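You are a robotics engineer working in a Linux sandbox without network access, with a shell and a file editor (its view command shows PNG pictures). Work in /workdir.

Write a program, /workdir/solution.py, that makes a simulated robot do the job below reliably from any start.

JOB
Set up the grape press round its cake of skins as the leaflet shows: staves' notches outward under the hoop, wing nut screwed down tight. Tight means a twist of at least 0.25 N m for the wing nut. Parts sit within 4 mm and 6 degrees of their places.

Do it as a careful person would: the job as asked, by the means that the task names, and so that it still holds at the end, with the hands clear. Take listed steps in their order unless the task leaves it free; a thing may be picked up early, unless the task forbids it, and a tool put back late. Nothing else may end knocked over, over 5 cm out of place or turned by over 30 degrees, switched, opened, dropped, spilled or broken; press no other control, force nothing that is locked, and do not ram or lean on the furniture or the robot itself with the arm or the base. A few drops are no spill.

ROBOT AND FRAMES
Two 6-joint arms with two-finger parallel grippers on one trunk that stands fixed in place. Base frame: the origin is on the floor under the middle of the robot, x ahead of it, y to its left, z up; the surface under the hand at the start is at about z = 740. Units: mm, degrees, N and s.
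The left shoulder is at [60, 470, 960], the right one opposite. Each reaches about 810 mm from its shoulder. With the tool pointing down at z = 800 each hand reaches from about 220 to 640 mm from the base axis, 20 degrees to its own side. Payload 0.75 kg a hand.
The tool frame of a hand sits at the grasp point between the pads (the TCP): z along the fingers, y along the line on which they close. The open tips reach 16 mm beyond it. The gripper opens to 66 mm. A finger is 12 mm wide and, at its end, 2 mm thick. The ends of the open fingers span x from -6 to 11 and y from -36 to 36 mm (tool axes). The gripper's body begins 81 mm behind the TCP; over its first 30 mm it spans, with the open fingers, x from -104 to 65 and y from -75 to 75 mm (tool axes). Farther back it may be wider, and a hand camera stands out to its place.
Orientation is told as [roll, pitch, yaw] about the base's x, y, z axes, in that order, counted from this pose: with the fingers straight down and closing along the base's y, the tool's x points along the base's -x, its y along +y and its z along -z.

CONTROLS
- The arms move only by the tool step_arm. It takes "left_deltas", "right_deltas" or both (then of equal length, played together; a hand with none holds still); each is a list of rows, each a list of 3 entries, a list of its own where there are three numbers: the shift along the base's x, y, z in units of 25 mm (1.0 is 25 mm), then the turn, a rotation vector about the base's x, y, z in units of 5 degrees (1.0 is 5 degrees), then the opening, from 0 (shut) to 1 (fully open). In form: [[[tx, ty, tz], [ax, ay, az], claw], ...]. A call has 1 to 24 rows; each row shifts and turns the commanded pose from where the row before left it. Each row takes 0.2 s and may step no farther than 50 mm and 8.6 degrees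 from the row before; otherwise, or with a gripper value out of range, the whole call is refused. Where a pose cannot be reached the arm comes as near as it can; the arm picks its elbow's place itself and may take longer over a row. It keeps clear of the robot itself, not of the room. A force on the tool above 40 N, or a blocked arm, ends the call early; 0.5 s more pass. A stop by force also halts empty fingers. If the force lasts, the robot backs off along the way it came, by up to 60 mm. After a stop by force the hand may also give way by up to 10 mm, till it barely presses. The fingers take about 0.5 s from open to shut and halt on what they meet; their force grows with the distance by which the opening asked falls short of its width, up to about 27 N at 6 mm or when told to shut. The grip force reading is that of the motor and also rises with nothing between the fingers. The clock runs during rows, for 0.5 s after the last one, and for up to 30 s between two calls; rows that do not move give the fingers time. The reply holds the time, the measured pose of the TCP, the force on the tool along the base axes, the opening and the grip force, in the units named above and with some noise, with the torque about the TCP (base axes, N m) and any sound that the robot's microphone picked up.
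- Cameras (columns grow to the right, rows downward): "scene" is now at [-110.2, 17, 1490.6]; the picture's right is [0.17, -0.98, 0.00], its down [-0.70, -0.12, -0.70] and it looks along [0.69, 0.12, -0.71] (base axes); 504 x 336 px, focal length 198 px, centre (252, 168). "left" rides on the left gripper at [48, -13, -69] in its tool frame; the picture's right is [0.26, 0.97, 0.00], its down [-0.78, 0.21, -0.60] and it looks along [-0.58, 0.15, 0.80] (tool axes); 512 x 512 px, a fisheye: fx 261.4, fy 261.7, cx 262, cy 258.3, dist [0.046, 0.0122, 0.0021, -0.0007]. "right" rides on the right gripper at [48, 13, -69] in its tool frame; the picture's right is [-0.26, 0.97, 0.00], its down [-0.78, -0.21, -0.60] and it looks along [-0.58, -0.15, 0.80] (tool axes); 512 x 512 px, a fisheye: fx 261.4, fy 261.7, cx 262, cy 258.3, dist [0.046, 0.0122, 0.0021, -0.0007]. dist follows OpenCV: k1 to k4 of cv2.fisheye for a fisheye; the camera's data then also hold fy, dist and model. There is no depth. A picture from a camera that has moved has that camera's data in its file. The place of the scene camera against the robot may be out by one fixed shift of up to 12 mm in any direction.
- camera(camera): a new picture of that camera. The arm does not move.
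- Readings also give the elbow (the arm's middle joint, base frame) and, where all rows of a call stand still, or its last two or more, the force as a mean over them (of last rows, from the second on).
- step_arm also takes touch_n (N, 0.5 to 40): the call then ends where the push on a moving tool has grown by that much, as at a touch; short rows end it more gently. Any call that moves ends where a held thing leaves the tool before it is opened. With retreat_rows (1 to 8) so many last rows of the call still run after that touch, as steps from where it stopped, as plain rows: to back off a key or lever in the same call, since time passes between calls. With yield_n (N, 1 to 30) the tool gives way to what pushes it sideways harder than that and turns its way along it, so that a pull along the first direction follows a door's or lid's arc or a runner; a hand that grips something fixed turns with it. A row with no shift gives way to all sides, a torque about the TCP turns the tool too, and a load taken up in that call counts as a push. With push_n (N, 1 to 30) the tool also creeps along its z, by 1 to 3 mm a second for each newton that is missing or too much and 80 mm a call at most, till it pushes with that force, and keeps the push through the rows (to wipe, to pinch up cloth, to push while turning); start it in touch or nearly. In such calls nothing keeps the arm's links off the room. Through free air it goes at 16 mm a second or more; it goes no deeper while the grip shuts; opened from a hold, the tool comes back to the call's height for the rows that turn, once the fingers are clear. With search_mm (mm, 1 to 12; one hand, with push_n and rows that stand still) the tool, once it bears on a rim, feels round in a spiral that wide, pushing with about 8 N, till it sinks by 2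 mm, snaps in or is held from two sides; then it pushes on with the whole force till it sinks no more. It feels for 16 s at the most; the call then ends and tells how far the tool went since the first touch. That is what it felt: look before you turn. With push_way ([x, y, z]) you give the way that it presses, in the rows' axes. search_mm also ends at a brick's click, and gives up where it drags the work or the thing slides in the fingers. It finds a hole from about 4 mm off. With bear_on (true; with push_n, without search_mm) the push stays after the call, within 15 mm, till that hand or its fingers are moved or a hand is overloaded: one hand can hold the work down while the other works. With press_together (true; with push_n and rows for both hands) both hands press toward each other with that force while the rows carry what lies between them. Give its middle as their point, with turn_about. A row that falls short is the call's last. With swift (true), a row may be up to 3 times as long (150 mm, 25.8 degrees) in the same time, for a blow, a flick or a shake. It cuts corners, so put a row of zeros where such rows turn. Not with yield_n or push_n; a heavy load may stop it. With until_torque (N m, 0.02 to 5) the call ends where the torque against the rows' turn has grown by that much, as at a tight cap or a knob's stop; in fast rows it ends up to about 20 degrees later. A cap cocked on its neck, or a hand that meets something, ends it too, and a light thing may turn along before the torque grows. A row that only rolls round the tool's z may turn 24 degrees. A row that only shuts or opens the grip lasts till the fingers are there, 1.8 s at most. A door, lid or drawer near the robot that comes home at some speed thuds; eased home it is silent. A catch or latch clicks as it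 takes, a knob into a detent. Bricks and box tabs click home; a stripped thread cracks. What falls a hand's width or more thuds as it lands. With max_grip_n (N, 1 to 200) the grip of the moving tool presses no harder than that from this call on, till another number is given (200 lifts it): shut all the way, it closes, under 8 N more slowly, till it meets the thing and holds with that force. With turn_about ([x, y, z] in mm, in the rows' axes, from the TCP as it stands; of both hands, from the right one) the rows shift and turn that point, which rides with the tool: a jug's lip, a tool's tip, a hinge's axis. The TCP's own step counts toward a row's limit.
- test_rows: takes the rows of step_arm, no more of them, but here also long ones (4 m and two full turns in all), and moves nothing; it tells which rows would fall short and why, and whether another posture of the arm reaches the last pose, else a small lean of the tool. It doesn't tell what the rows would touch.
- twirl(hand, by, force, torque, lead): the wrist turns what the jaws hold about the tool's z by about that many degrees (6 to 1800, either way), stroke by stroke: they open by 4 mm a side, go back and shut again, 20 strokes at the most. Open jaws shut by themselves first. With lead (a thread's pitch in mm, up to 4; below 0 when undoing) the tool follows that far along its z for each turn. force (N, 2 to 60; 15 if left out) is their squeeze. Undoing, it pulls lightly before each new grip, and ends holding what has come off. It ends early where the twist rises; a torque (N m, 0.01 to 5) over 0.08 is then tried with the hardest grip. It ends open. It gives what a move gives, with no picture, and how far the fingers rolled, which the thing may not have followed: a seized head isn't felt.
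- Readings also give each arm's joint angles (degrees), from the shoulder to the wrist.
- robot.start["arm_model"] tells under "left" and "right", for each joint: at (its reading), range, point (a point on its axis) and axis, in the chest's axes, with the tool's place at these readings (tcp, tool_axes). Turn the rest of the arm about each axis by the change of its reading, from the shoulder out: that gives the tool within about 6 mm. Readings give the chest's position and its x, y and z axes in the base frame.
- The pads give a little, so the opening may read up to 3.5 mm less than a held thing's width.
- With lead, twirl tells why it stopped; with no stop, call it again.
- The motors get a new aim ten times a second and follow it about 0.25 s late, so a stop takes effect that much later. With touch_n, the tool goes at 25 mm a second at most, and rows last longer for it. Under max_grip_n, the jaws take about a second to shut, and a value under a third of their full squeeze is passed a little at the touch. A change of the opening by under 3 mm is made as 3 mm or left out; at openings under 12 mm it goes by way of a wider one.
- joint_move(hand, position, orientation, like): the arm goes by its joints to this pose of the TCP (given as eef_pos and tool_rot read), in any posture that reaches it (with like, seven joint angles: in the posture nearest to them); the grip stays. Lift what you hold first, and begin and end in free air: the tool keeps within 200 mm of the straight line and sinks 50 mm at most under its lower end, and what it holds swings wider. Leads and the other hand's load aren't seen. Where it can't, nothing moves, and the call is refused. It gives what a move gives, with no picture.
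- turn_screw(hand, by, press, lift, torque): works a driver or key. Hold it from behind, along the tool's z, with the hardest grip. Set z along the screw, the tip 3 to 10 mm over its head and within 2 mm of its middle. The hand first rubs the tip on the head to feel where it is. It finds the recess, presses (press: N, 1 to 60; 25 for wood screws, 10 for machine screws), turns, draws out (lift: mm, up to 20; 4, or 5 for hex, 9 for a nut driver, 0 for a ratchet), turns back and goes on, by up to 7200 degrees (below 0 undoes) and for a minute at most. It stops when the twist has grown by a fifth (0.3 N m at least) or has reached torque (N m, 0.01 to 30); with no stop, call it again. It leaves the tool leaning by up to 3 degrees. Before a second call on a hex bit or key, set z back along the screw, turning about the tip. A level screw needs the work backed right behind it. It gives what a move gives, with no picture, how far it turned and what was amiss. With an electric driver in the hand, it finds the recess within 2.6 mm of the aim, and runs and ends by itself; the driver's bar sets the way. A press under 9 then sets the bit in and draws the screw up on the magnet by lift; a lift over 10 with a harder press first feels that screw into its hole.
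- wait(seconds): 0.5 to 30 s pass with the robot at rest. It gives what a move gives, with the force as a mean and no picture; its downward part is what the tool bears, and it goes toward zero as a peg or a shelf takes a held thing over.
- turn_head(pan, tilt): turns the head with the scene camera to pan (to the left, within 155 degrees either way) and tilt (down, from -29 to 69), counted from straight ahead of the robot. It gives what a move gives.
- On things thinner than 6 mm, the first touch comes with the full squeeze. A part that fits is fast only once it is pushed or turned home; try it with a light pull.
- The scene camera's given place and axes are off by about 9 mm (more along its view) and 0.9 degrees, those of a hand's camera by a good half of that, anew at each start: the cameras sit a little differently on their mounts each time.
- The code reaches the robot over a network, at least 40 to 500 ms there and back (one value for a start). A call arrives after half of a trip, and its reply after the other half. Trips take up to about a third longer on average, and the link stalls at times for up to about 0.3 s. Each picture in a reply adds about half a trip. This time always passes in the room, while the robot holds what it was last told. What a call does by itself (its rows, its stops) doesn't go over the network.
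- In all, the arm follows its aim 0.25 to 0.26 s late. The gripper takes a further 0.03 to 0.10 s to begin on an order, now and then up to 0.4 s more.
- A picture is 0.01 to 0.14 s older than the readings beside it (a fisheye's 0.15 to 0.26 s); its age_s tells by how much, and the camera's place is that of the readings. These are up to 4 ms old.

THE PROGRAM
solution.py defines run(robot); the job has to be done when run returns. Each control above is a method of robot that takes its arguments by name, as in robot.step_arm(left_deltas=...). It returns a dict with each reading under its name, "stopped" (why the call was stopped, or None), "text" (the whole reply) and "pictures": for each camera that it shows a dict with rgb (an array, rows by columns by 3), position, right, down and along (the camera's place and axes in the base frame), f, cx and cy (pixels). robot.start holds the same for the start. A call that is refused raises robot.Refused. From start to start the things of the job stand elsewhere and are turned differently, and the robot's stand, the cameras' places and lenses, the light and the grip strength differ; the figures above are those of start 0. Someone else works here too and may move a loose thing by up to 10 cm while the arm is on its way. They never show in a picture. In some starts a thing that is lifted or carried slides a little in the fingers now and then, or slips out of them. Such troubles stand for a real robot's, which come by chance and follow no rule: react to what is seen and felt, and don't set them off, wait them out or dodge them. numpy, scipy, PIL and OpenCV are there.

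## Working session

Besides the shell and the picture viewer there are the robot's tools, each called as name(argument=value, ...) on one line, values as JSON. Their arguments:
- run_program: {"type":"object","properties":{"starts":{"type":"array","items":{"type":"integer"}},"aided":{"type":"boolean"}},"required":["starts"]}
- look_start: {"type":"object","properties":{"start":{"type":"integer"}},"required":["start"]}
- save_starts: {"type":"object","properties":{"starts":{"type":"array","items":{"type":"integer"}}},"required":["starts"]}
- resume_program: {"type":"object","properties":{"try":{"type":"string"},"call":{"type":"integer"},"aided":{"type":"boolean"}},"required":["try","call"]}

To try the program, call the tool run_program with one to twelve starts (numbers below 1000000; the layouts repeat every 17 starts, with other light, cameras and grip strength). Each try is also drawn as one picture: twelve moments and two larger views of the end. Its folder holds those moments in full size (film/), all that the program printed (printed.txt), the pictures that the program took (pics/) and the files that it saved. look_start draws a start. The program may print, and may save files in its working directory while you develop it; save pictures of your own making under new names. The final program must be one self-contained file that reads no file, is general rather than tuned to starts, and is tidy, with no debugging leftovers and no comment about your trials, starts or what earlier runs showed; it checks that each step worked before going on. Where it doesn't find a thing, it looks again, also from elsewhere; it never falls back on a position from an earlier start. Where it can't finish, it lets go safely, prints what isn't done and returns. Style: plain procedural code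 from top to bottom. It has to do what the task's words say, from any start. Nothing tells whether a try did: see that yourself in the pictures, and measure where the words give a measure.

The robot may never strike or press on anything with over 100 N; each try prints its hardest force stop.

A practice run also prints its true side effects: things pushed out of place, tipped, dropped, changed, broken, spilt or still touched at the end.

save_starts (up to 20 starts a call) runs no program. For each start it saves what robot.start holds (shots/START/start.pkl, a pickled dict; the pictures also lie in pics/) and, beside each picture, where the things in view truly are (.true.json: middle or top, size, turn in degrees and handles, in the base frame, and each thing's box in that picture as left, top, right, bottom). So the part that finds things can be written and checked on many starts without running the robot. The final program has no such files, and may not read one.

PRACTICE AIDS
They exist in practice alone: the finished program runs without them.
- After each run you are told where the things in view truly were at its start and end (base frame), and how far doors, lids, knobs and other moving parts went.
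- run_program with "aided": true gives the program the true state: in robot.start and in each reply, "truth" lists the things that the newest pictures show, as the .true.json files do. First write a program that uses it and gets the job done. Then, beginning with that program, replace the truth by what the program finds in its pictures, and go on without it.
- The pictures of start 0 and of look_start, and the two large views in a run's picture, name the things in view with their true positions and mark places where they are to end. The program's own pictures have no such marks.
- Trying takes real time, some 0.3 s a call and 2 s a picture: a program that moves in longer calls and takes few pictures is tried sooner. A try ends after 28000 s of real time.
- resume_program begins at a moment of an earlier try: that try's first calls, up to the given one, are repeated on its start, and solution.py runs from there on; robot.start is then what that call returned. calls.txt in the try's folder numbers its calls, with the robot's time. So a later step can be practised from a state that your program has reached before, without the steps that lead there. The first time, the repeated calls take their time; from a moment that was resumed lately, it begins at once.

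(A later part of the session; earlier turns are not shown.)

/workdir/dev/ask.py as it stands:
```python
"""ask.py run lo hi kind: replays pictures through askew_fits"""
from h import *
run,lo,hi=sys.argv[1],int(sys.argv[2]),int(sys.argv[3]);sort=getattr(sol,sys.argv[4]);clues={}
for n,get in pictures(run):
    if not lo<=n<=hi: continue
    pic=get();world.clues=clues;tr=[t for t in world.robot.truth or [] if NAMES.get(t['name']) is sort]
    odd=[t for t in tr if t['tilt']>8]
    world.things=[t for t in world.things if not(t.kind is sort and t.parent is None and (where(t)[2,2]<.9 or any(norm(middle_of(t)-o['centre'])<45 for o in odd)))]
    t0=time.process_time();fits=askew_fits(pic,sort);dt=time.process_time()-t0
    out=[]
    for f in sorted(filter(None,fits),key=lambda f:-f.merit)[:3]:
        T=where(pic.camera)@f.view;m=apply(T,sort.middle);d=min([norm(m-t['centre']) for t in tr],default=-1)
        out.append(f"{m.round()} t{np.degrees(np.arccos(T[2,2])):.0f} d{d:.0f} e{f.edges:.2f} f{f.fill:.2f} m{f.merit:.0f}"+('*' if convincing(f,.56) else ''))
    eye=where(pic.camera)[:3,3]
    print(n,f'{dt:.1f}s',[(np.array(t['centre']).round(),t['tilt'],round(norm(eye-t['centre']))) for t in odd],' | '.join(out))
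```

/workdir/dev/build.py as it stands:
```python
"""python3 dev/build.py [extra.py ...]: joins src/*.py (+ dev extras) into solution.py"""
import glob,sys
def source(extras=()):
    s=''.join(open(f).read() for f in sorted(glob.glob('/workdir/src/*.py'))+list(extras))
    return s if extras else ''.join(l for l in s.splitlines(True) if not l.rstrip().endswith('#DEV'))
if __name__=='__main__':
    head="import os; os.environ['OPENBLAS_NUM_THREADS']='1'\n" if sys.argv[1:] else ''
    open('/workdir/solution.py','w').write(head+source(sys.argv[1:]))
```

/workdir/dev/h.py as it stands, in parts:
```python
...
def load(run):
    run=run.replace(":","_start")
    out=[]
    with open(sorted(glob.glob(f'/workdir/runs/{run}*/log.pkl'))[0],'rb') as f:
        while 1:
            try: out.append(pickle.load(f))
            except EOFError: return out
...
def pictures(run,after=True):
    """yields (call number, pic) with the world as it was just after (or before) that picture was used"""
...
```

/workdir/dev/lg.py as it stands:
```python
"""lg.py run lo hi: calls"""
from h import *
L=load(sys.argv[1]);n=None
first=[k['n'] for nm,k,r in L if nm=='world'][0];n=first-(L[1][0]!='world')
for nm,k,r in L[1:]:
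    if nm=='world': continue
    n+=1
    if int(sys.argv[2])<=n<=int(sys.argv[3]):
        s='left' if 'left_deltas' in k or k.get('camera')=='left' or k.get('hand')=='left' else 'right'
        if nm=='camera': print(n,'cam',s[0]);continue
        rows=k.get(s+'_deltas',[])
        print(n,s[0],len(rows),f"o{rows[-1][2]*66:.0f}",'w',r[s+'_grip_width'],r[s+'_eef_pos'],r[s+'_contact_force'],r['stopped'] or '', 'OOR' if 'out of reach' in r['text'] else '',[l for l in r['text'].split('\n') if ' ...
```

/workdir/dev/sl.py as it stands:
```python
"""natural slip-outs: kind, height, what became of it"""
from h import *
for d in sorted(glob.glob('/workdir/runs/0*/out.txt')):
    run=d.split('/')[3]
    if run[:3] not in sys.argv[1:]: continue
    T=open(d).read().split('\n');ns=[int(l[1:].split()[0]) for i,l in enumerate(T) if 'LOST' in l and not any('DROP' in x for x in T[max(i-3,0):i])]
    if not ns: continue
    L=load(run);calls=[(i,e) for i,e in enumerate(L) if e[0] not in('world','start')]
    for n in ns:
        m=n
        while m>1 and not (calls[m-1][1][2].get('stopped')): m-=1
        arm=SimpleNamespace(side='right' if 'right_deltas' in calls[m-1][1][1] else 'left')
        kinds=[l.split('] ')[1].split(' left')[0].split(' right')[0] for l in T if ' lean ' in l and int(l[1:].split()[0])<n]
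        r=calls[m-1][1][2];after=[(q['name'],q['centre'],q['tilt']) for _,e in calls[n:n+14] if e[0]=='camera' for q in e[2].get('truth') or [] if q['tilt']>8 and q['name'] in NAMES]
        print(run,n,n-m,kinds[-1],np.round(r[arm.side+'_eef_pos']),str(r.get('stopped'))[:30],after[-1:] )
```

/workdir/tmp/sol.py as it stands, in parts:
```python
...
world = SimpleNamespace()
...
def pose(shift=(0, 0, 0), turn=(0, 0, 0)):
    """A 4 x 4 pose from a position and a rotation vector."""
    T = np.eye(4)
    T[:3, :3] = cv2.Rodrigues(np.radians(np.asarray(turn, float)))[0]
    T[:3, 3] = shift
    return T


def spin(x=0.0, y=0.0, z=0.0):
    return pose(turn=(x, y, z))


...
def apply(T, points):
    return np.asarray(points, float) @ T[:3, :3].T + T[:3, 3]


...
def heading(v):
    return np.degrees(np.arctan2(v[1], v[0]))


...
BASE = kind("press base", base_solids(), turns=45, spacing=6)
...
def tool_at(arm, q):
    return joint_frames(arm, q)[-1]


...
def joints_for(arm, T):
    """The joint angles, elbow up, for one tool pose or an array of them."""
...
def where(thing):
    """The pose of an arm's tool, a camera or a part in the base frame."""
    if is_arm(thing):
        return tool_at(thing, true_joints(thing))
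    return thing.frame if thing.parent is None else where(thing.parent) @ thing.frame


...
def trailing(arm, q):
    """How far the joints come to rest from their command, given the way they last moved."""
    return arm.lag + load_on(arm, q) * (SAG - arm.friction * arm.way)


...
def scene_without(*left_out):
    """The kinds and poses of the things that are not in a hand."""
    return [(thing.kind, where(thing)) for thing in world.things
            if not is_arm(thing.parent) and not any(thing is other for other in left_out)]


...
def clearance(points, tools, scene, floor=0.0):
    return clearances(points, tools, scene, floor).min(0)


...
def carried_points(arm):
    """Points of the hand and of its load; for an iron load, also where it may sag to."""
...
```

```bash
cd /workdir; cat src/a_poses.py; grep -n "stop" runs/044_start104/calls.txt | head; grep -n -i "force" runs/044_start104/calls.txt | head -5 | cut -c1-300
```

```text
"""Sets up the grape press: staves, hoop, boards, blocks, plate and wing nut.

The hand cameras find the parts by fitting their shapes to the pictures. One
Kalman filter keeps the parts' places together with the errors of the arms'
joints and of the cameras' mounts. Units are mm, degrees and N.
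"""
import itertools
from types import SimpleNamespace

import cv2
import numpy as np
from numpy.linalg import inv, norm, solve
from scipy.spatial.transform import Rotation

TABLE = 740.0
TABLE_AREA = (170, 950, -720, 720)
UP = np.array([0.0, 0.0, 1.0])
world = SimpleNamespace()


# ------------------------------------------------------------------ poses

def pose(shift=(0, 0, 0), turn=(0, 0, 0)):
    """A 4 x 4 pose from a position and a rotation vector."""
    T = np.eye(4)
    T[:3, :3] = cv2.Rodrigues(np.radians(np.asarray(turn, float)))[0]
    T[:3, 3] = shift
    return T


def spin(x=0.0, y=0.0, z=0.0):
    return pose(turn=(x, y, z))


def nudge(twist):
    return pose(twist[:3], twist[3:])


def gap(T):
    """The position and rotation vector of a pose: the inverse of nudge."""
    w = np.array([T[2, 1] - T[1, 2], T[0, 2] - T[2, 0], T[1, 0] - T[0, 1]]) / 2
    if norm(w) < 1e-3 and np.trace(T[:3, :3]) > 0:
        return np.r_[T[:3, 3], np.degrees(w)]
    return np.r_[T[:3, 3], np.degrees(cv2.Rodrigues(T[:3, :3])[0].ravel())]


def apply(T, points):
    return np.asarray(points, float) @ T[:3, :3].T + T[:3, 3]


def moved(T, shift):
    return pose(shift) @ T


def raised(T, height):
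    return moved(T, height * UP)


def heading(v):
    return np.degrees(np.arctan2(v[1], v[0]))


def wrap(angle, period=360):
    return (angle + period / 2) % period - period / 2


def between(A, B, share):
    """The pose that lies this share of the straight way from A to B."""
    return A @ nudge(share * gap(inv(A) @ B))


def pointing(place, azimuth, lean=0.0, roll=0.0):
    """A tool pose whose fingers lean from straight down toward the azimuth."""
    return pose(place, (0, 0, azimuth)) @ spin(y=-lean) @ spin(z=roll) @ spin(y=180)
```

```bash
cd /workdir/dev; cat pn.py; python3 pn.py 256 2 512 044:104,140,142,144,147 && python3 ask.py 044:104 138 148 BASE | cut -c1-200; grep -n "" ../runs/044_start104/calls.txt | sed -n '1,3p'; python3 lg.py 044:104 1 720 | grep -i -E "force|block|OOR|sound" | cut -c1-200
```

```text
"""pn.py half cols size run:start,n,n ...: chosen pictures with the estimates"""
from h import *
a=sys.argv;z,c,size=map(int,a[1:4]);ims=[]
for spec in a[4:]:
    run,*ns=spec.split(',')
    for n,get in pictures(run):
        if str(n) in ns:
            pic=get();h=pic.arm.held
            im=drawn(pic,None,size,None if z==256 else (pixel(pic,apply(inv(where(pic.camera)),apply(where(h),(0,0,30)) if h and h.kind is STAVE else middle_of(h) if h else apply(where(pic.arm),PAD))),z));cv2.putText(im,f'{run} {n}',(3,14),0,.5,(255,255,0));ims.append(im)
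sheet(ims,min(c,len(ims)))
140 1.2s [] 
142 0.9s [] 
144 1.3s [] 
147 1.6s [] 
1:1 4.2 s step_arm
2:2 8.3 s step_arm
3:3 8.5 s camera
531 l 6 o0 w 6.1 [549.8, -59.9, 945.3] [0.9, -0.4, 2.4] stopped in row 4 (left hand): the force on the tool passed its limit at 46 N (the readings are from after the stop); the commanded pose is now t
```

View /workdir/tmp/a.png

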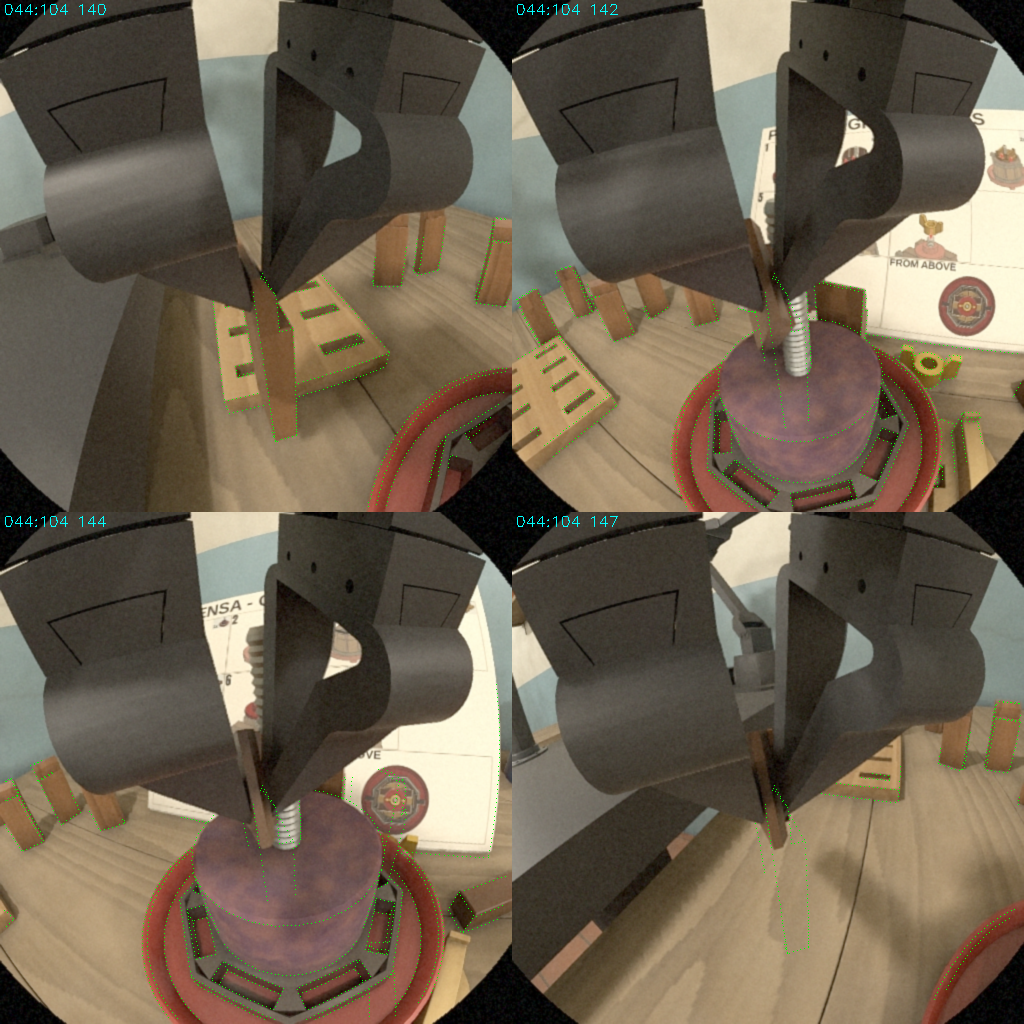

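```bash
cd /workdir/dev; cat h.py | head -70; cat rec.py | head -80
```

```text
"""offline harness: from h import *; sol = the solution's namespace"""
import os; os.environ['OPENBLAS_NUM_THREADS']='1'
import sys,pickle,time,glob; sys.path.insert(0,'/workdir/dev')
import build
open(f'/workdir/tmp/sol{os.getpid()}','w').write(build.source(['/workdir/dev/rec.py']));os.replace(f'/workdir/tmp/sol{os.getpid()}','/workdir/tmp/sol.py');sys.path.insert(0,'/workdir/tmp')
from sol import *
import sol
cv2.setNumThreads(1)
def load(run):
    run=run.replace(":","_start")
    out=[]
    with open(sorted(glob.glob(f'/workdir/runs/{run}*/log.pkl'))[0],'rb') as f:
        while 1:
            try: out.append(pickle.load(f))
            except EOFError: return out
def drawn(pic,things=None,size=512,box=None):
    im=(255*(pic.smooth[:,:,::-1]/255.)**0.65).astype('u1')
    c,h=(np.array([256,256.]),256) if box is None else box
    s=size/(2*h);M=np.array([[s,0,size/2-s*c[0]],[0,s,size/2-s*c[1]]]);im=cv2.warpAffine(im,M,(size,size),flags=cv2.INTER_CUBIC if s>1 else cv2.INTER_AREA)
    for t in world.things if things is None else things:
        T=where(t);r=outline(pic,t.kind.solids,inv(where(pic.camera))@T,occluders(pic,t.kind,T,[t]),4 if s<2 else 2.5)
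        for u in r.uv@M[:,:2].T+M[:,2]: cv2.circle(im,(int(round(u[0])),int(round(u[1]))),0 if s<3 else 1,(0,255,0),-1)
    return im[::-1,::-1].copy()
def sheet(ims,c,name='/workdir/tmp/a.png'):
    ims=list(ims)
    while len(ims)%c: ims.append(ims[0]*0)
    cv2.imwrite(name,np.vstack([np.hstack(ims[i:i+c]) for i in range(0,len(ims),c)]))
def pictures(run,after=True):
    """yields (call number, pic) with the world as it was just after (or before) that picture was used"""
    L=load(run)
    for i,(name,k,r) in enumerate(L):
        if name=='camera' and L[i-1][0]=='world':
            n=L[i-1][1]['n']+1;b=L[i+1][2] if after and i+1<len(L) and L[i+1][2] else L[i-1][2]
            def get(b=b,r=r,k=k,pre=L[i-1][2]):
                load_world(pre);reads=[(a.read,a.width) for a in world.arms];load_world(b)
                for a,(rd,w) in zip(world.arms,reads): a.read,a.width=rd,w
                arm=world.arms[k['camera']=='right'];world.robot=SimpleNamespace(camera=lambda camera:r,truth=r.get('truth'),n=n,last=r)
                keep=sol.fade_play
                if b is not pre: sol.fade_play=lambda arm:None
                pic=take_picture(arm);sol.fade_play=keep;return pic
            yield n,get


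import pickle,time,io,sys
np.set_printoptions(precision=1,suppress=True,linewidth=170)
KINDS={k.name:k for k in (BASE,STAVE,HOOP,BOARD,BLOCK,PLATE,NUT,RACK,LEAFLET,JUG)}
NAMES={'press base':BASE,'oak stave':STAVE,'iron hoop':HOOP,'half board':BOARD,'dark block':BLOCK,'pressure plate':PLATE,'wing nut':NUT,'stave holder':RACK}
def dump_world():
    f=io.BytesIO();p=pickle.Pickler(f);ids={id(k):n for n,k in KINDS.items()};p.persistent_id=lambda o:ids.get(id(o))
    p.dump({k:v for k,v in vars(world).items() if k not in('robot','reply','clues')});return f.getvalue()
def load_world(b):
    _load(b);vars(world).setdefault('at_work',True);vars(world).setdefault('clues',{});vars(world).setdefault('lost_at',CELLS.mean(0))
    for t in world.things+[a.camera for a in world.arms]: vars(t).setdefault("failures",0);vars(t).setdefault("elusive",False)
def _load(b):
    u=pickle.Unpickler(io.BytesIO(b));u.persistent_load=KINDS.get;vars(world).update(u.load())
class Recorder:
    def __init__(s,robot): s.r=robot;s.start=s.last=robot.start;s.Refused=robot.Refused;s.f=open('log.pkl','wb');s.n=s.t=0;s.truth=robot.start.get('truth');s.put('start',{},robot.start)
    def put(s,*e): pickle.dump(e,s.f);s.f.flush()
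    def __getattr__(s,name):
        def call(**k):
            if s.n and hasattr(world,'arms'): s.put('world',{'n':s.n},dump_world() if s.prev=='camera' or name=='camera' else None)
            r=getattr(s.r,name)(**k);s.n+=1;s.prev=name;s.last=r if 'time' in r else s.last;s.t=s.last.get('time',0);s.truth=r.get('truth',s.truth)
            q=dict(r)
            if name!='camera': q['pictures']={}
            s.put(name,k,q);return r
        return call
def save(tag): open(f'ck_{tag}.pkl','wb').write(pickle.dumps((world.robot.n,dump_world())));say('checkpoint',tag)
def resume(robot,path):
    n,b=pickle.load(open('/workdir/runs/'+path,'rb'));load_world(b);world.robot=Recorder(robot);world.robot.n=n;world.robot.prev=None
    for a in world.arms:
        if path<'036': a.lag=a.lag-load_on(a,a.read)*SAG;a.friction=FRICTION;a.lag_cov=np.array([np.diag([.2,(f/8)**2]) for f in FRICTION])
def say(*a): print(f"[{world.robot.n} {world.robot.t:.0f}s]",*a,flush=True)
def force(arm): return np.array(world.robot.last[arm.side+'_contact_force'])
def truth_of(thing):
    c=[t for t in world.robot.truth or [] if NAMES.get(t['name']) is thing.kind];b=[t for t in world.robot.truth or [] if t['name']=='press base']
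    if not c or not b: return None
    t=min(c,key=lambda t:norm(middle_of(thing)-t['centre']));return 'true-base',np.array(t['centre'])-b[0]['centre'][:2]-0 if 0 else np.array(t['centre'])-[*b[0]['centre'][:2],TABLE],t['yaw'],t['tilt'],'est',middle_of(thing)-where(world.base)[:3,3]
def compare(truth,things=None):
    out=[];free=list(things or world.things)
    for t in truth:
        k=NAMES.get(t['name']);c=[a for a in free if a.kind is k]
        a=min(c,key=lambda a:norm(middle_of(a)-t['centre']),default=None)
        if a is None or norm(middle_of(a)-t['centre'])>40: out.append(f"MISS {t['name']} {t['centre']}");continue
        free.remove(a);d=middle_of(a)-t['centre'];y=wrap(heading(where(a)[:3,0])-t['yaw'],k.turns) if k is not PLATE else 0
        out.append(f"{k.name[:2]}({d[0]:.0f},{d[1]:.0f},{y:.0f})"+("L" if where(a)[2,2]<.9 else "")+("?" if a.sightings<2 else "")+(f"f{a.facing:.0f}" if k is STAVE else ''))
    return ' '.join(out+[f"{'EXTRA ' if a.kind in NAMES.values() and a.kind is not RACK else ''}{a.kind.name[:4]}{where(a)[:2,3].round()}#{a.sightings}" for a in free])
def true_press():
    T=world.robot.truth or [];b=[t for t in T if t['name']=='press base']
    if not b: return ''
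    c=np.array(b[0]['centre'][:2]);R=spin(z=-wrap(b[0]['yaw'],90))[:2,:2];o=[f"base {c} {b[0]['yaw']} est{where(world.base)[:2,3]-c}"]
    for t in T:
        d=R@(t['centre'][:2]-c)
        if norm(d)<75 and t is not b[0]: o.append(f"{norm(d):.0f}/{t['tilt']}" if 'stave' in t['name'] else f"{t['name'].split()[-1]}({d[0]:.1f},{d[1]:.1f},{t['centre'][2]-740:.0f},{wrap(t['yaw']-b[0]['yaw'],90):.0f},{t['tilt']})")
    return ' '.join(o)
def true_leans():
    T=world.robot.truth or [];b=[t for t in T if t['name']=='press base']
    if not b: return ''
    c=np.array(b[0]['centre'][:2]);R=spin(z=-wrap(b[0]['yaw'],90))[:2,:2]
    S=sorted([(wrap(heading(R@(t['centre'][:2]-c))-10),norm(t['centre'][:2]-c),t['tilt']) for t in T if 'stave' in t['name'] and 'oak' in t['name']])
    return ' '.join(f"{61-r:.1f}/{t}" for a,r,t in S)
```

```bash
cd /workdir/dev; cat > rt1.py <<'EOF'
from h import *
for n,get in pictures('044:104'):
    if n==140:
        pic=get();arm=pic.arm
        L=load('044:104');k=None
        for i,(nm,kk,r) in enumerate(L):
            if nm=='world' and kk['n']==140: k=L[i+1][1]
        rows=k['right_deltas'];C=arm.command.copy();off=where(arm)@inv(C)
        pts=carried_points(arm);scene=scene_without()
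        print('base',where(world.base)[:3,3])
        for row in rows:
            C=pose(C[:3,3]+25*np.array(row[0]))@spin(*(5*np.array(row[1])))@pose(-C[:3,3])@C
            T=tool_at(arm,joints_for(arm,C)+arm.offsets+trailing(arm,joints_for(arm,C)))
            print(T[:3,3].round(),apply(T@arm.held.frame,(0,0,0)).round(),clearance(pts,T[None],scene),clearance(pts,T[None],[(BASE,where(world.base))]))
EOF
python3 rt1.py
```

```text
base [366.3  -9.2 740. ]
[407. -74. 921.] [417. -70. 819.] [12.] [12.]
[409. -78. 933.] [418. -74. 831.] [12.] [12.]
[411. -83. 949.] [420. -79. 846.] [12.] [12.]
[413. -90. 968.] [422. -87. 866.] [12.] [12.]
[ 416. -100.  993.] [424. -98. 891.] [12.] [12.]
[ 419. -114. 1022.] [ 426. -113.  920.] [12.] [12.]
[ 420. -133. 1055.] [ 427. -132.  953.] [12.] [12.]
[ 432. -156. 1075.] [ 439. -159.  972.] [12.] [12.]
[ 456. -171. 1059.] [ 463. -180.  957.] [12.] [12.]
[ 480. -187. 1043.] [ 487. -200.  941.] [12.] [12.]
[ 502. -205. 1031.] [ 509. -222.  930.] [12.] [12.]
[ 523. -222. 1019.] [ 531. -243.  919.] [12.] [12.]
[ 548. -243.  999.] [ 555. -267.  899.] [12.] [12.]
[ 551. -244.  979.] [ 559. -264.  879.] [12.] [12.]
[ 552. -245.  963.] [ 560. -261.  862.] [12.] [12.]
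[ 553. -246.  949.] [ 561. -260.  848.] [12.] [12.]
[ 552. -248.  939.] [ 560. -259.  837.] [12.] [12.]
[ 551. -249.  931.] [ 560. -258.  829.] [12.] [12.]
[ 551. -251.  925.] [ 559. -258.  823.] [12.] [12.]
[ 550. -252.  920.] [ 558. -258.  817.] [12.] [12.]
[ 550. -252.  920.] [ 558. -258.  817.] [12.] [12.]
```

```bash
cd /workdir/dev; sed -i "s/pictures('044:104')/pictures('044:104',False)/" rt1.py; python3 rt1.py
```

```text
base [366.3  -9.5 740. ]
[261. 106. 900.] [264. 116. 797.] [12.] [12.]
[263. 103. 912.] [265. 112. 810.] [12.] [12.]
[265.  98. 928.] [267. 107. 825.] [12.] [12.]
[267.  91. 948.] [268.  99. 845.] [12.] [12.]
[270.  81. 973.] [270.  89. 870.] [12.] [12.]
[ 272.   67. 1003.] [272.  74. 900.] [12.] [12.]
[ 274.   49. 1036.] [273.  55. 933.] [12.] [12.]
[ 286.   26. 1056.] [286.  29. 953.] [12.] [12.]
[ 309.   10. 1041.] [311.   9. 938.] [12.] [12.]
[ 333.   -6. 1026.] [335. -12. 923.] [11.2] [11.2]
[ 354.  -24. 1015.] [358. -33. 912.] [-4.4] [-4.4]
[ 376.  -42. 1004.] [381. -55. 902.] [12.] [12.]
[400. -63. 984.] [407. -78. 883.] [12.] [12.]
[403. -64. 965.] [411. -75. 863.] [12.] [12.]
[405. -66. 949.] [413. -73. 846.] [12.] [12.]
[405. -67. 935.] [414. -72. 833.] [12.] [12.]
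[405. -69. 925.] [414. -71. 822.] [12.] [12.]
[404. -71. 917.] [413. -71. 814.] [12.] [12.]
[403. -72. 911.] [413. -71. 809.] [12.] [12.]
[402. -74. 906.] [412. -71. 804.] [12.] [12.]
[402. -74. 906.] [412. -71. 804.] [12.] [12.]
```

```bash
cd /workdir/dev; grep -n "def reachable" -A8 ../src/*.py; grep -n "REACH\b" ../src/c_filter.py; grep -n "JOINT_LOW" ../src/c_filter.py | head -3; python3 lg.py 044:104 238 262 | cut -c1-160;  python3 lg.py 044:104 526 534 | cut -c1-360
```

```text
../src/c_filter.py:48:def reachable(arm, T, reach=REACH):
../src/c_filter.py-49-    q = joints_for(arm, T) - arm.offsets
../src/c_filter.py-50-    within = ((q > JOINT_LOW) & (q < JOINT_HIGH)).all(-1)
../src/c_filter.py-51-    return within & (norm(wrist_of(arm, T), axis=-1) < reach)
../src/c_filter.py-52-
../src/c_filter.py-53-
../src/c_filter.py-54-# ------------------------------------------------------------------ what is where
../src/c_filter.py-55-
../src/c_filter.py-56-OFFSET_SPREAD = np.array([2.0, 2.0, 3.0, 3.5, 3.5, 3.0])
6:REACH = 597.0
48:def reachable(arm, T, reach=REACH):
7:JOINT_LOW = np.array([-120, -100, 15, -110, 10, -168])
50:    within = ((q > JOINT_LOW) & (q < JOINT_HIGH)).all(-1)
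238 l 7 o0 w 5.8 [350.5, 375.2, 881.4] [1.8, -0.7, -3.3]   
239 cam l
240 l 24 o0 w 5.8 [530.4, 25.7, 1020.3] [-4.2, 4.3, -1.0]   
241 l 13 o0 w 5.8 [532.2, -49.1, 906.1] [-6.0, 7.2, -1.2]   
242 cam l
243 l 3 o0 w 5.8 [532.7, -47.3, 894.2] [-5.0, 7.6, -0.2]   
244 l 2 o0 w 5.8 [533.2, -47.4, 893.8] [0.0, 3.5, 1.0]   
245 l 2 o0 w 6.1 [532.3, -47.4, 888.2] [1.0, 2.9, 1.8]   
246 l 2 o0 w 6.1 [532.1, -48.9, 897.0] [1.7, 1.6, -2.7]   
247 l 2 o0 w 6.1 [532.0, -49.7, 897.2] [9.2, -6.4, 0.5]   
248 cam l
249 l 2 o0 w 6.4 [531.6, -49.2, 890.5] [-2.4, 9.0, 0.1]   
250 l 2 o0 w 6.4 [532.0, -49.0, 890.7] [7.7, -1.2, -3.0]   
251 l 2 o0 w 6.4 [531.7, -48.8, 891.1] [8.9, -2.8, -3.4]   
252 l 2 o0 w 6.4 [530.9, -48.7, 891.8] [13.7, -6.9, -2.2]   
253 l 2 o0 w 6.7 [530.1, -49.7, 892.0] [2.4, 5.1, 1.3]   
254 cam l
255 l 4 o0 w 7.5 [527.3, -48.5, 893.0] [9.9, -3.1, -3.1]   
256 l 2 o0 w 7.2 [527.0, -47.7, 893.5] [11.3, -3.6, -3.7]   
257 l 2 o0 w 7.8 [526.5, -48.9, 895.6] [-1.1, 8.1, -0.8]   
258 l 2 o0 w 7.8 [526.7, -49.1, 895.7] [-1.9, 9.7, -0.6]   
259 l 2 o0 w 7.8 [527.1, -49.5, 895.3] [3.7, 3.8, 1.7]   
260 cam l
261 l 24 o0 w 5.8 [367.7, 62.5, 890.2] [0.6, 0.3, 0.3]   
262 l 3 o0 w 5.8 [362.1, 62.7, 884.9] [-0.5, 0.8, 0.7]   
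526 cam l
527 l 24 o0 w 5.8 [457.8, 71.2, 1060.6] [-4.1, 3.6, -1.8]   
528 l 18 o0 w 5.8 [541.2, -58.6, 949.5] [-3.0, 4.8, 15.4]   
529 cam l
530 l 6 o0 w 6.1 [550.5, -59.0, 944.4] [6.7, -4.9, 32.0]   
531 l 6 o0 w 6.1 [549.8, -59.9, 945.3] [0.9, -0.4, 2.4] stopped in row 4 (left hand): the force on the tool passed its limit at 46 N (the readings are from after the stop); the commanded pose is now the measured one  
532 cam l
533 l 24 o0 w 5.8 [383.8, 201.4, 961.3] [3.9, -4.2, -1.6]   
534 l 21 o0 w 5.8 [406.1, 234.6, 864.5] [-2.3, 2.9, 1.8]   
```

```bash
cd /workdir/dev; for r in ../runs/03[3-7]_start* ../runs/044_start*; do b=$(basename $r); b=${b/_start/:}; python3 ev.py $b 2>/dev/null | grep -E "base|^0" | tr '\n' ' ' | cut -c1-260; echo; done | grep base
```

```text
033:44   921:base [483, 46, 840]>[494, 48, 840] t0 r70 
034:51   35:base [419, 3, 840]>[498, 1, 840] t0 r176 
034:60   56:base [535, 10, 840]>[516, -9, 840] t0 r105   62:base [516, -9, 840]>[513, -11, 840] t0 r104 
034:63   870:base [461, -22, 840]>[459, -16, 840] t0 r139 
037:69   65:base [451, -44, 840]>[486, -114, 840] t0 r181 
037:77   47:base [535, 10, 840]>[519, -5, 840] t0 r105   54:base [519, -5, 840]>[515, -9, 840] t0 r102 
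044:104   141:base [367, -8, 840]>[431, -42, 840] t0 r92 
044:90   879:base [522, 55, 840]>[518, 58, 840] t0 l151 
044:94   102:base [535, 10, 840]>[519, -6, 840] t0 r105   107:base [519, -6, 840]>[516, -8, 840] t0 r105   109:base [516, -8, 840]>[513, -12, 840] t0 r99 
```

```bash
cd /workdir; grep -n "^def \|^[A-Z_]* *[=,]" src/d_vision.py; sed -n '/^def find_base/,/^def [a-z_]*(.*$/p' src/d_vision.py; cat src/c_filter.py | sed -n 54,163p
```

```text
7:TINTS = {
24:def pixel(pic, points):
32:def sight(pic, uv):
41:def in_picture(pic, uv):
45:def sample(image, uv):
52:def table_colour(pic, tint):
61:def take_picture(arm):
78:def likeness(pic, stuff, blur=0):
92:SURE_OF_FACING = 12
95:def crossing(solid, origin, rays):
104:def cast(scene, rays):
130:def outline(pic, solids, T, others, spacing):
162:def contrast(pic, rim, twists, blur):
177:def edge_peaks(pic, rim, reach):
203:def rough_fit(pic, solids, T, cov, others):
221:def fit_shape(pic, solids, T, cov, others, front=-1e9):
252:def occluders(pic, sort, T, leaving=()):
267:def parts_on(thing):
271:def fit_thing(pic, thing, variant=np.eye(4), doubt=0, parts=()):
281:def convincing(fit, edges=0.46, fill=0.45):
285:def lookalikes(thing):
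295:def best_variant(pic, thing, variants, doubt=0):
302:def check_facing(pic, thing, fit):
316:def track(pic, thing, doubts=(), parts=()):
340:def calibrate_mount(pic):
351:CELLS = np.mgrid[200:780:35, -620:621:35, TABLE + 15:TABLE + 16].reshape(3, -1).T
352:ASKEW = [4, 4, 4, 7, 7, 7]
355:def unexplained(pic, stuff, leaving):
374:def candidates(pic, sort, rest, area, leaving=()):
403:def best_turn(pic, sort, T, spread, leaving=()):
422:def clues_in(pic, sort):
442:def colour_at(clue, points):
449:def askew_fits(pic, sort):
479:def overlaps(sort, T, thing):
484:def mistaken(pic, sort, T, merit):
495:def seek(pic, sort, wanted):
523:def range_of(sort):
528:def nearest_rest(sort, T):
532:def resting(sort, T):
540:def lies_flat(thing):
547:def find_base(pic):
565:def note_table_edge(pic):
575:def in_sight(pic, thing, farthest):
588:def things_of(sort):
592:def seated(sort):
596:def loose_parts(sort=None):
601:def forget(thing):
608:def take_stock(pic):
def find_base(pic):
    """Finds the press base anywhere in the picture, even with an uncalibrated arm."""
    base = world.base
    press = [base] + parts_on(base)
    places = sorted(candidates(pic, BASE, np.eye(4), TABLE_AREA, press), key=lambda p: -p[0])
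    fits = [best_turn(pic, BASE, T, np.array([10, 10, 15, 3, 3, 8]), press) for _, T in places[:2]]
    fit = max(filter(convincing, fits), key=lambda fit: fit.merit, default=None)
    if fit is None:
        return False
    T = where(pic.camera) @ fit.view
    yaw = heading((inv(where(base)) @ T)[:3, 0])
    fit.view = fit.view @ spin(z=wrap(yaw, 45) - yaw)
    loosen(base, [50, 50, 0, 0, 0, 10])
    fit.weight, fit.pull = np.diag([0.1, 0.1, 0.1, 1, 1, 1]), np.zeros(6)
    absorb(base, pic.camera, fit)
    return track(pic, base, parts=parts_on(base))


def note_table_edge(pic):
# ------------------------------------------------------------------ what is where

OFFSET_SPREAD = np.array([2.0, 2.0, 3.0, 3.5, 3.5, 3.0])
PLAY_SPREAD = np.array([0.15, 0.25, 0.3, 0.4, 0.4, 0.4])
MOUNT_SPREAD = np.array([3.5, 3.5, 5.0, 0.35, 0.35, 0.35])


def new_unknowns(spread):
    """Adds six unknowns to the filter and gives their place in it."""
    n = len(world.cov)
    world.cov = np.pad(world.cov, (0, 6))
    world.cov[n:, n:] = np.diag(np.square(spread))
    return slice(n, n + 6)


def new_thing(sort, frame, parent=None, spread=np.zeros(6)):
    return SimpleNamespace(at=new_unknowns(spread), kind=sort, frame=frame, parent=parent,
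                           misses=0, sightings=0, visits=0, facing=0, failures=0, elusive=False)


def is_arm(thing):
    return hasattr(thing, "shoulder")


def true_joints(arm):
    return arm.read + arm.offsets + arm.play


def where(thing):
    """The pose of an arm's tool, a camera or a part in the base frame."""
    if is_arm(thing):
        return tool_at(thing, true_joints(thing))
    return thing.frame if thing.parent is None else where(thing.parent) @ thing.frame


def middle_of(thing):
    return apply(where(thing), thing.kind.middle)


def adjoint(T):
    """Carries a small shift and turn from the frame T to the outer frame."""
    A = np.zeros((6, 6))
    A[:3, :3] = A[3:, 3:] = T[:3, :3]
    A[:3, 3:] = np.radians(np.cross(T[:3, 3], T[:3, :3].T).T)
    return A


def sway(thing):
    """How each unknown of the filter moves the thing, in the base frame."""
    G = np.zeros((6, len(world.cov)))
    if is_arm(thing):
        frames = joint_frames(thing, true_joints(thing))
        axes = [adjoint(F)[:, 3 + axis] for F, axis in zip(frames, (2, 1, 1, 2, 1, 2))]
        G[:, thing.at] = G[:, thing.play_at] = np.transpose(axes) * thing.signs
        return G
    G[:, thing.at] = adjoint(where(thing))
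    return G if thing.parent is None else G + sway(thing.parent)


def sway_in_view(thing, camera):
    return adjoint(inv(where(thing))) @ (sway(thing) - sway(camera))


def upright_spread(sort, T, spread):
    """A covariance in the thing's frame from spreads along the base's axes."""
    A = adjoint(inv(T) @ pose(apply(T, sort.middle)))
    return A @ np.diag(np.square(spread)) @ A.T


def doubt_of(thing, spread):
    return upright_spread(thing.kind, where(thing), spread)


def loosen(thing, spread):
    world.cov[thing.at, thing.at] += doubt_of(thing, spread)


def put(thing, T, parent, spread):
    """Forgets where the thing was: it is now at about T and goes with the parent."""
    thing.parent, thing.misses, thing.elusive = parent, 0, False
    thing.frame = T if parent is None else inv(where(parent)) @ T
    world.cov[thing.at] = world.cov[:, thing.at] = 0
    loosen(thing, spread)


def absorb(thing, camera, fit, finest=0.14):
    """Updates the filter with the fit of a thing to a picture, trusting it no finer than given."""
    damping = inv(np.eye(6) + finest ** 2 * fit.weight)
    weight, pull = damping @ fit.weight, damping @ fit.pull
    G = sway_in_view(thing, camera)
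    PG = world.cov @ G.T
    gain = PG @ inv(np.eye(6) + weight @ G @ PG)
    change = gain @ (weight @ gap(inv(where(thing)) @ where(camera) @ fit.view) + pull)
    world.cov -= gain @ weight @ PG.T
    world.cov = (world.cov + world.cov.T) / 2
    for arm in world.arms:
        arm.offsets = arm.offsets + change[arm.at]
        arm.play = arm.play + change[arm.play_at]
    for each in world.things + [arm.camera for arm in world.arms]:
        each.frame = each.frame @ nudge(change[each.at])


def fade_play(arm):
    """The part of the joints' errors that goes with the posture fades as the arm moves."""
    keep = 0.97 * np.exp(-norm(arm.read - arm.read_at_picture) / 50)
    arm.read_at_picture = arm.read
    arm.play = keep * arm.play
    world.cov[arm.play_at] *= keep
    world.cov[:, arm.play_at] *= keep
    world.cov[arm.play_at, arm.play_at] += (1 - keep ** 2) * np.diag(PLAY_SPREAD ** 2)
```

```bash
cd /workdir/dev; cat > rt2.py <<'EOF'
from h import *
for after in (False,True):
  for n,get in pictures('044:104',after):
    if 139<n<165 or 205<n<228:
        pic=get();print(after,n,where(world.base)[:3,3].round(),round(heading(where(world.base)[:3,0]),1),[(t['centre'],t['yaw']) for t in world.robot.truth if t['name']=='press base'])
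EOF
python3 rt2.py; sed -n 267,338p ../src/d_vision.py; sed -n 403,421p ../src/d_vision.py
```

```text
False 140 [366. -10. 740.] -4.5 [([367.0, -8.0, 840.0], -94.0)]
False 142 [366.  -9. 740.] -4.7 [([431.0, -42.0, 840.0], -99.0)]
False 144 [431. -45. 740.] -9.3 [([486.0, -102.0, 840.0], -95.0)]
False 147 [ 486. -107.  740.] -50.2 [([486.0, -102.0, 840.0], -95.0)]
False 149 [ 486. -107.  740.] -50.2 [([486.0, -102.0, 840.0], -95.0)]
False 157 [ 486. -107.  740.] -50.2 [([486.0, -102.0, 840.0], -95.0)]
False 160 [ 486. -107.  740.] -50.2 [([486.0, -102.0, 840.0], -95.0)]
False 163 [ 486. -105.  740.] -50.3 [([486.0, -102.0, 840.0], -95.0)]
False 207 [ 485. -105.  740.] -50.2 [([486.0, -102.0, 840.0], -95.0)]
False 212 [ 486. -104.  740.] -50.3 [([486.0, -102.0, 840.0], -95.0)]
False 214 [ 486. -104.  740.] -50.2 [([486.0, -102.0, 840.0], -95.0)]
False 216 [ 486. -104.  740.] -50.1 [([486.0, -102.0, 840.0], -95.0)]
False 222 [ 486. -104.  740.] -50.1 [([486.0, -102.0, 840.0], -95.0)]
False 225 [ 486. -105.  740.] -50.1 [([486.0, -102.0, 840.0], -95.0)]
True 140 [366.  -9. 740.] -4.7 [([367.0, -8.0, 840.0], -94.0)]
True 142 [431. -45. 740.] -9.3 [([431.0, -42.0, 840.0], -99.0)]
True 144 [ 486. -107.  740.] -50.2 [([486.0, -102.0, 840.0], -95.0)]
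True 147 [ 486. -107.  740.] -50.2 [([486.0, -102.0, 840.0], -95.0)]
True 149 [ 486. -107.  740.] -50.2 [([486.0, -102.0, 840.0], -95.0)]
True 157 [ 486. -107.  740.] -50.2 [([486.0, -102.0, 840.0], -95.0)]
True 160 [ 486. -105.  740.] -50.3 [([486.0, -102.0, 840.0], -95.0)]
True 163 [ 485. -105.  740.] -50.3 [([486.0, -102.0, 840.0], -95.0)]
True 207 [ 486. -104.  740.] -50.3 [([486.0, -102.0, 840.0], -95.0)]
True 212 [ 486. -104.  740.] -50.2 [([486.0, -102.0, 840.0], -95.0)]
True 214 [ 486. -104.  740.] -50.1 [([486.0, -102.0, 840.0], -95.0)]
True 216 [ 486. -104.  740.] -50.1 [([486.0, -102.0, 840.0], -95.0)]
True 222 [ 486. -105.  740.] -50.1 [([486.0, -102.0, 840.0], -95.0)]
True 225 [ 486. -104.  740.] -49.9 [([486.0, -102.0, 840.0], -95.0)]
def parts_on(thing):
    return [part for part in world.things if part.parent is thing]


def fit_thing(pic, thing, variant=np.eye(4), doubt=0, parts=()):
    """Fits a known thing, or one shape of it and some of the parts on it."""
    T = where(thing)
    G = adjoint(inv(variant)) @ sway_in_view(thing, pic.camera)
    solids = thing.kind.solids + [placed(solid, part.frame)
                                  for part in parts for solid in part.kind.solids]
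    return fit_shape(pic, solids, inv(where(pic.camera)) @ T @ variant,
                     G @ world.cov @ G.T + doubt, occluders(pic, thing.kind, T, [thing, *parts]))


def convincing(fit, edges=0.46, fill=0.45):
    return fit is not None and fit.edges > edges and fit.fill > fill


def lookalikes(thing):
    """The turns of a loose or held thing that leave its outline much the same."""
    if thing.parent is world.base or thing.kind not in (STAVE, HOOP):
        return []
    if thing.kind is HOOP:
        return [spin(z=yaw) for yaw in (45, 90, 135)]
    axes = np.eye(3) if where(thing)[2, 2] < 0.95 else [UP]
    return [pose(STAVE.middle, 180 * axis) @ pose(-STAVE.middle) for axis in axes]


def best_variant(pic, thing, variants, doubt=0):
    """The best fit among these turns of a thing, and that turn."""
    fits = [fit_thing(pic, thing, variant, doubt) for variant in variants]
    best = np.argmax([fit.merit if fit else -np.inf for fit in fits])
    return fits[best], variants[best]


def check_facing(pic, thing, fit):
    """Weighs the fit of a thing against its lookalikes, and turns it if one fits better."""
    rival, turn = best_variant(pic, thing, lookalikes(thing))
    if rival and (thing.parent or max(fit.edges, rival.edges) > 0.5):
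        thing.facing += fit.merit - rival.merit
    if thing.facing >= 0:
        return fit
    level = thing.parent is None and lies_flat(thing)
    spread = [3, 3, 0.5, 0.5, 0.5, 3] if level else [2, 2, 2, 3, 3, 3]
    put(thing, where(thing) @ turn, thing.parent, spread)
    thing.facing = -thing.facing
    return fit_thing(pic, thing)


def track(pic, thing, doubts=(), parts=()):
    """Fits a known thing to the picture and, if it is there, updates the filter.

    Doubts are covariances of moves that it may have made; one is taken if it fits much better.
    """
    bar = (0.32 if parts else 0.39, 0.15 if is_arm(thing.parent) else 0.3) if doubts else ()
    fit, taken = fit_thing(pic, thing, parts=parts), 0
    for doubt in doubts:
        rival = fit_thing(pic, thing, doubt=doubt, parts=parts)
        if convincing(rival, *bar) and (
                fit is None or rival.merit > fit.merit + abs(fit.merit) / 12 + 2):
            fit, taken = rival, doubt
    if not convincing(fit, *bar):
        return False
    world.cov[thing.at, thing.at] += taken
    if lookalikes(thing) and thing.facing < 3 * SURE_OF_FACING:
        fit = check_facing(pic, thing, fit)
        if not convincing(fit, *bar):
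            return False
    absorb(thing, pic.camera, fit, 1.0 if parts else 0.14)
    thing.misses, thing.sightings = 0, thing.sightings + 1
    return True

def best_turn(pic, sort, T, spread, leaving=()):
    """Tries a thing near T at all yaws, and gives the best fit of all."""
    to_camera, others = inv(where(pic.camera)), occluders(pic, sort, T, leaving)
    axis = pose(apply(T, sort.middle))
    step = max(30, sort.turns / 8) if sort.turns > 45 else 15
    tries = []
    for yaw in np.arange(0, sort.turns, step):
        turned = axis @ spin(z=yaw) @ inv(axis) @ T
        cov = upright_spread(sort, turned, np.r_[spread[:5], step / 3]) + 1e-4 * np.eye(6)
        rim = outline(pic, sort.solids, to_camera @ turned, others, 5)
        if len(rim.uv) >= 10:
            twists = world.dice.standard_normal((300, 6)) @ np.linalg.cholesky(cov).T
            tries.append((contrast(pic, rim, twists, 1.5).max(), turned, cov))
    tries.sort(key=lambda entry: -entry[0])
    fits = [fit_shape(pic, sort.solids, to_camera @ turned, cov, others)
            for _, turned, cov in tries[:4]]
    return max(filter(None, fits), key=lambda fit: fit.merit, default=None)
```

```bash
cd /workdir/dev; tail -22 ../runs/044_start98/out.txt | cut -c1-200; tail -22 ../runs/044_start99/out.txt | cut -c1-200; python3 ev.py 044:98 044:99 | cut -c1-200; python3 sl.py 044:98 044:99 | cut -c1-200
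```

```text
[409 873s]   astride right 1.6 [ 0.  0. 93.] [ 0.1 -0.2 -0.2 -0.3  0.  -0. ] [0.2 0.9 0.7]
[415 884s]   leans 0 [-1.   0.9  0.3 -0.1  0.6  0.5  0.5  0.5] -0.5/1 -0.0/0 -0.5/0 -0.0/0 0.2/0 -0.0/0 0.2/0 -0.0/0
[415 884s] checkpoint board0
[415 884s] half board right 14 lean 20.0 way -15 0 29.5 cost 7.8  [ 504.2 -264.2  759. ]
[433 914s]   pick True 13.2 [-0.9 -0.2 -1.3  0.2  0.6  0.6]
[434 920s]   LOST
[511 1136s] half board right 14 lean 20.0 way 15 0 29.5 cost 7.5  [ 510.5 -392.7  759.5]
[526 1164s]   pick True 13.2 [ 0.3 -0.2 -0.3 -0.2 -0.  -1. ]
[536 1182s]   aligned [-1.7  0.3 34.8  0.  -0.1 -0.1] [-0.1  0.9 -3.8] [ 0.6 -0.1 -0.8 -0.2  0.  -0.7]
[538 1185s]   lower 23 [-1.3 -0.1 23.8] [-1.5 -0.4 23.5  0.1 -0.   0.1] [-0.3  0.3  0.8]
[540 1188s]   lower 11 [-1.1  0.1 11.3] [-1.2 -0.3 11.1  0.   0.1 -0.4] [0.5 0.2 1.2]
[542 1192s]   lower -1 [-0.8 -0.5  0.8] [-1.  -1.4  0.3 -0.4  0.3 -0.2] [-0.6 -1.7  3.5]
[545 1196s]   seated? [-0.6 -0.5 -0.3 -0.7 -0.1 -0.2] ('true-base', array([  0.,  27., 120.]), 89.0, 0, 'est', array([  0.9,  26.9, 118.7]))
[545 1196s] checkpoint board1
[561 1236s] half board NO PLAN [array([ 397.7, -339.2,  757.2])]
[564 1241s] half board NO PLAN [array([ 397.6, -339.2,  757.4])]
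[583 1284s] half board NO PLAN [array([ 397.5, -339.8,  757.6])]
[603 1333s] half board NO PLAN [array([ 398.1, -339.6,  757. ])]
[603 1333s] FAILED half board
Not done: the boards, the blocks, the plate, starting the nut, tightening the nut, keeping the blocks even
[604 1338s] base [ 474. -107.] -1.0 est[-2.  -0.5] 61/0 61/0 62/0 62/0 61/0 61/0 62/0 62/0 hoop(0.0,0.0,115,1,0) board(-0.5,27.0,120,0,0)
[604 1338s] real 1536 cpu 211
[313 660s]   entry 1 0.6 [ 1.  -3.5 14.1] [0.6 0.8 8.8] [0.3 1.4 7.9] [ 5.4 -9.  -2.3] 1.1 felt 1.1 True [-0.1  0.6  0.3]
[316 665s]   seated? [-0.2  0.8  0.3  0.5  0.1  0.1] ('true-base', array([-41., -46.,  77.]), -132.0, 0, 'est', array([-40.9, -45.3,  77.2]))
[316 665s] checkpoint stave6
[316 665s] stave left 38 lean 20.0 way 0 0 22 cost 10.1 stop [583.5 182.2 790.8]
[335 695s]   pick True 36.9 [ 2.  -0.1 -0.9 -0.4 -0.2 -0.3]
[343 711s]   before release [-0.7  0.2 -0.1 -0.   0.2  0.1] [-0.4  0.1  1.2]
[346 715s]   set down True [320.  90.]
[346 715s] stave right 7 lean 30.0 way 0 0 22 cost 2.5  [324.5  91.1 790.9]
[364 746s]   pick True 5.9 [-0.8 -0.5  0.2 -0.1  0.2  0.6]
[376 769s]   entry -1 1 [-0.2  4.  12. ] [-0.3 -0.5  8.4] [ 0.6 -1.9  8.9] [ 6.1  6.5 -1.3] 3.3 0.2 felt 0.2 True [-0.1  0.1 -0.1]
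[379 773s]   seated? [-0.1 -0.6  0.4 -0.3  0.   0. ] ('true-base', array([-45.,  40.,  77.]), 138.0, 0, 'est', array([-44.4,  42.1,  77.3]))
[379 773s] checkpoint stave7
[379 773s] stave left 38 lean 60.0 way 0 0 22 cost 14.8 stop [616.1 160.1 746.1]
[386 796s]   pick False 60.9 
[389 801s] stave NO PLAN [array([389.4, -85.4, 744.6])]
[392 808s] stave NO PLAN [array([389.6, -85.6, 744.7])]
[431 930s] stave NO PLAN [array([389.4, -85.9, 745.5])]
[458 1014s] stave NO PLAN [array([389.1, -85.3, 744.5])]
[458 1014s] FAILED stave
Not done: the staves, the hoop, the boards, the blocks, the plate, starting the nut, tightening the nut, keeping the blocks even
[460 1023s] base [508. -42.] -87.0 est[  0.8 -11.7] 61/0 61/0 61/0 61/0 62/0 60/0 60/0
[460 1023s] real 1387 cpu 252
044:98
  434:board [513, -385, 760]>[491, -355, 783] t27 r249
  434:board [505, -260, 804]>[514, -390, 760] t0 r285
  435:board [491, -355, 783]>[486, -353, 779] t29 r253
  525:board [478, -353, 775]>[408, -347, 761] t115 r142
  526:board [408, -347, 761]>[402, -341, 758] t122 r150
  527:board [402, -341, 758]>[399, -338, 757] t126 r457
044:99
  54:stave [361, -21, 791]>[384, -80, 754] t84 r146
  55:stave [384, -80, 754]>[389, -77, 746] t90 r154
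```

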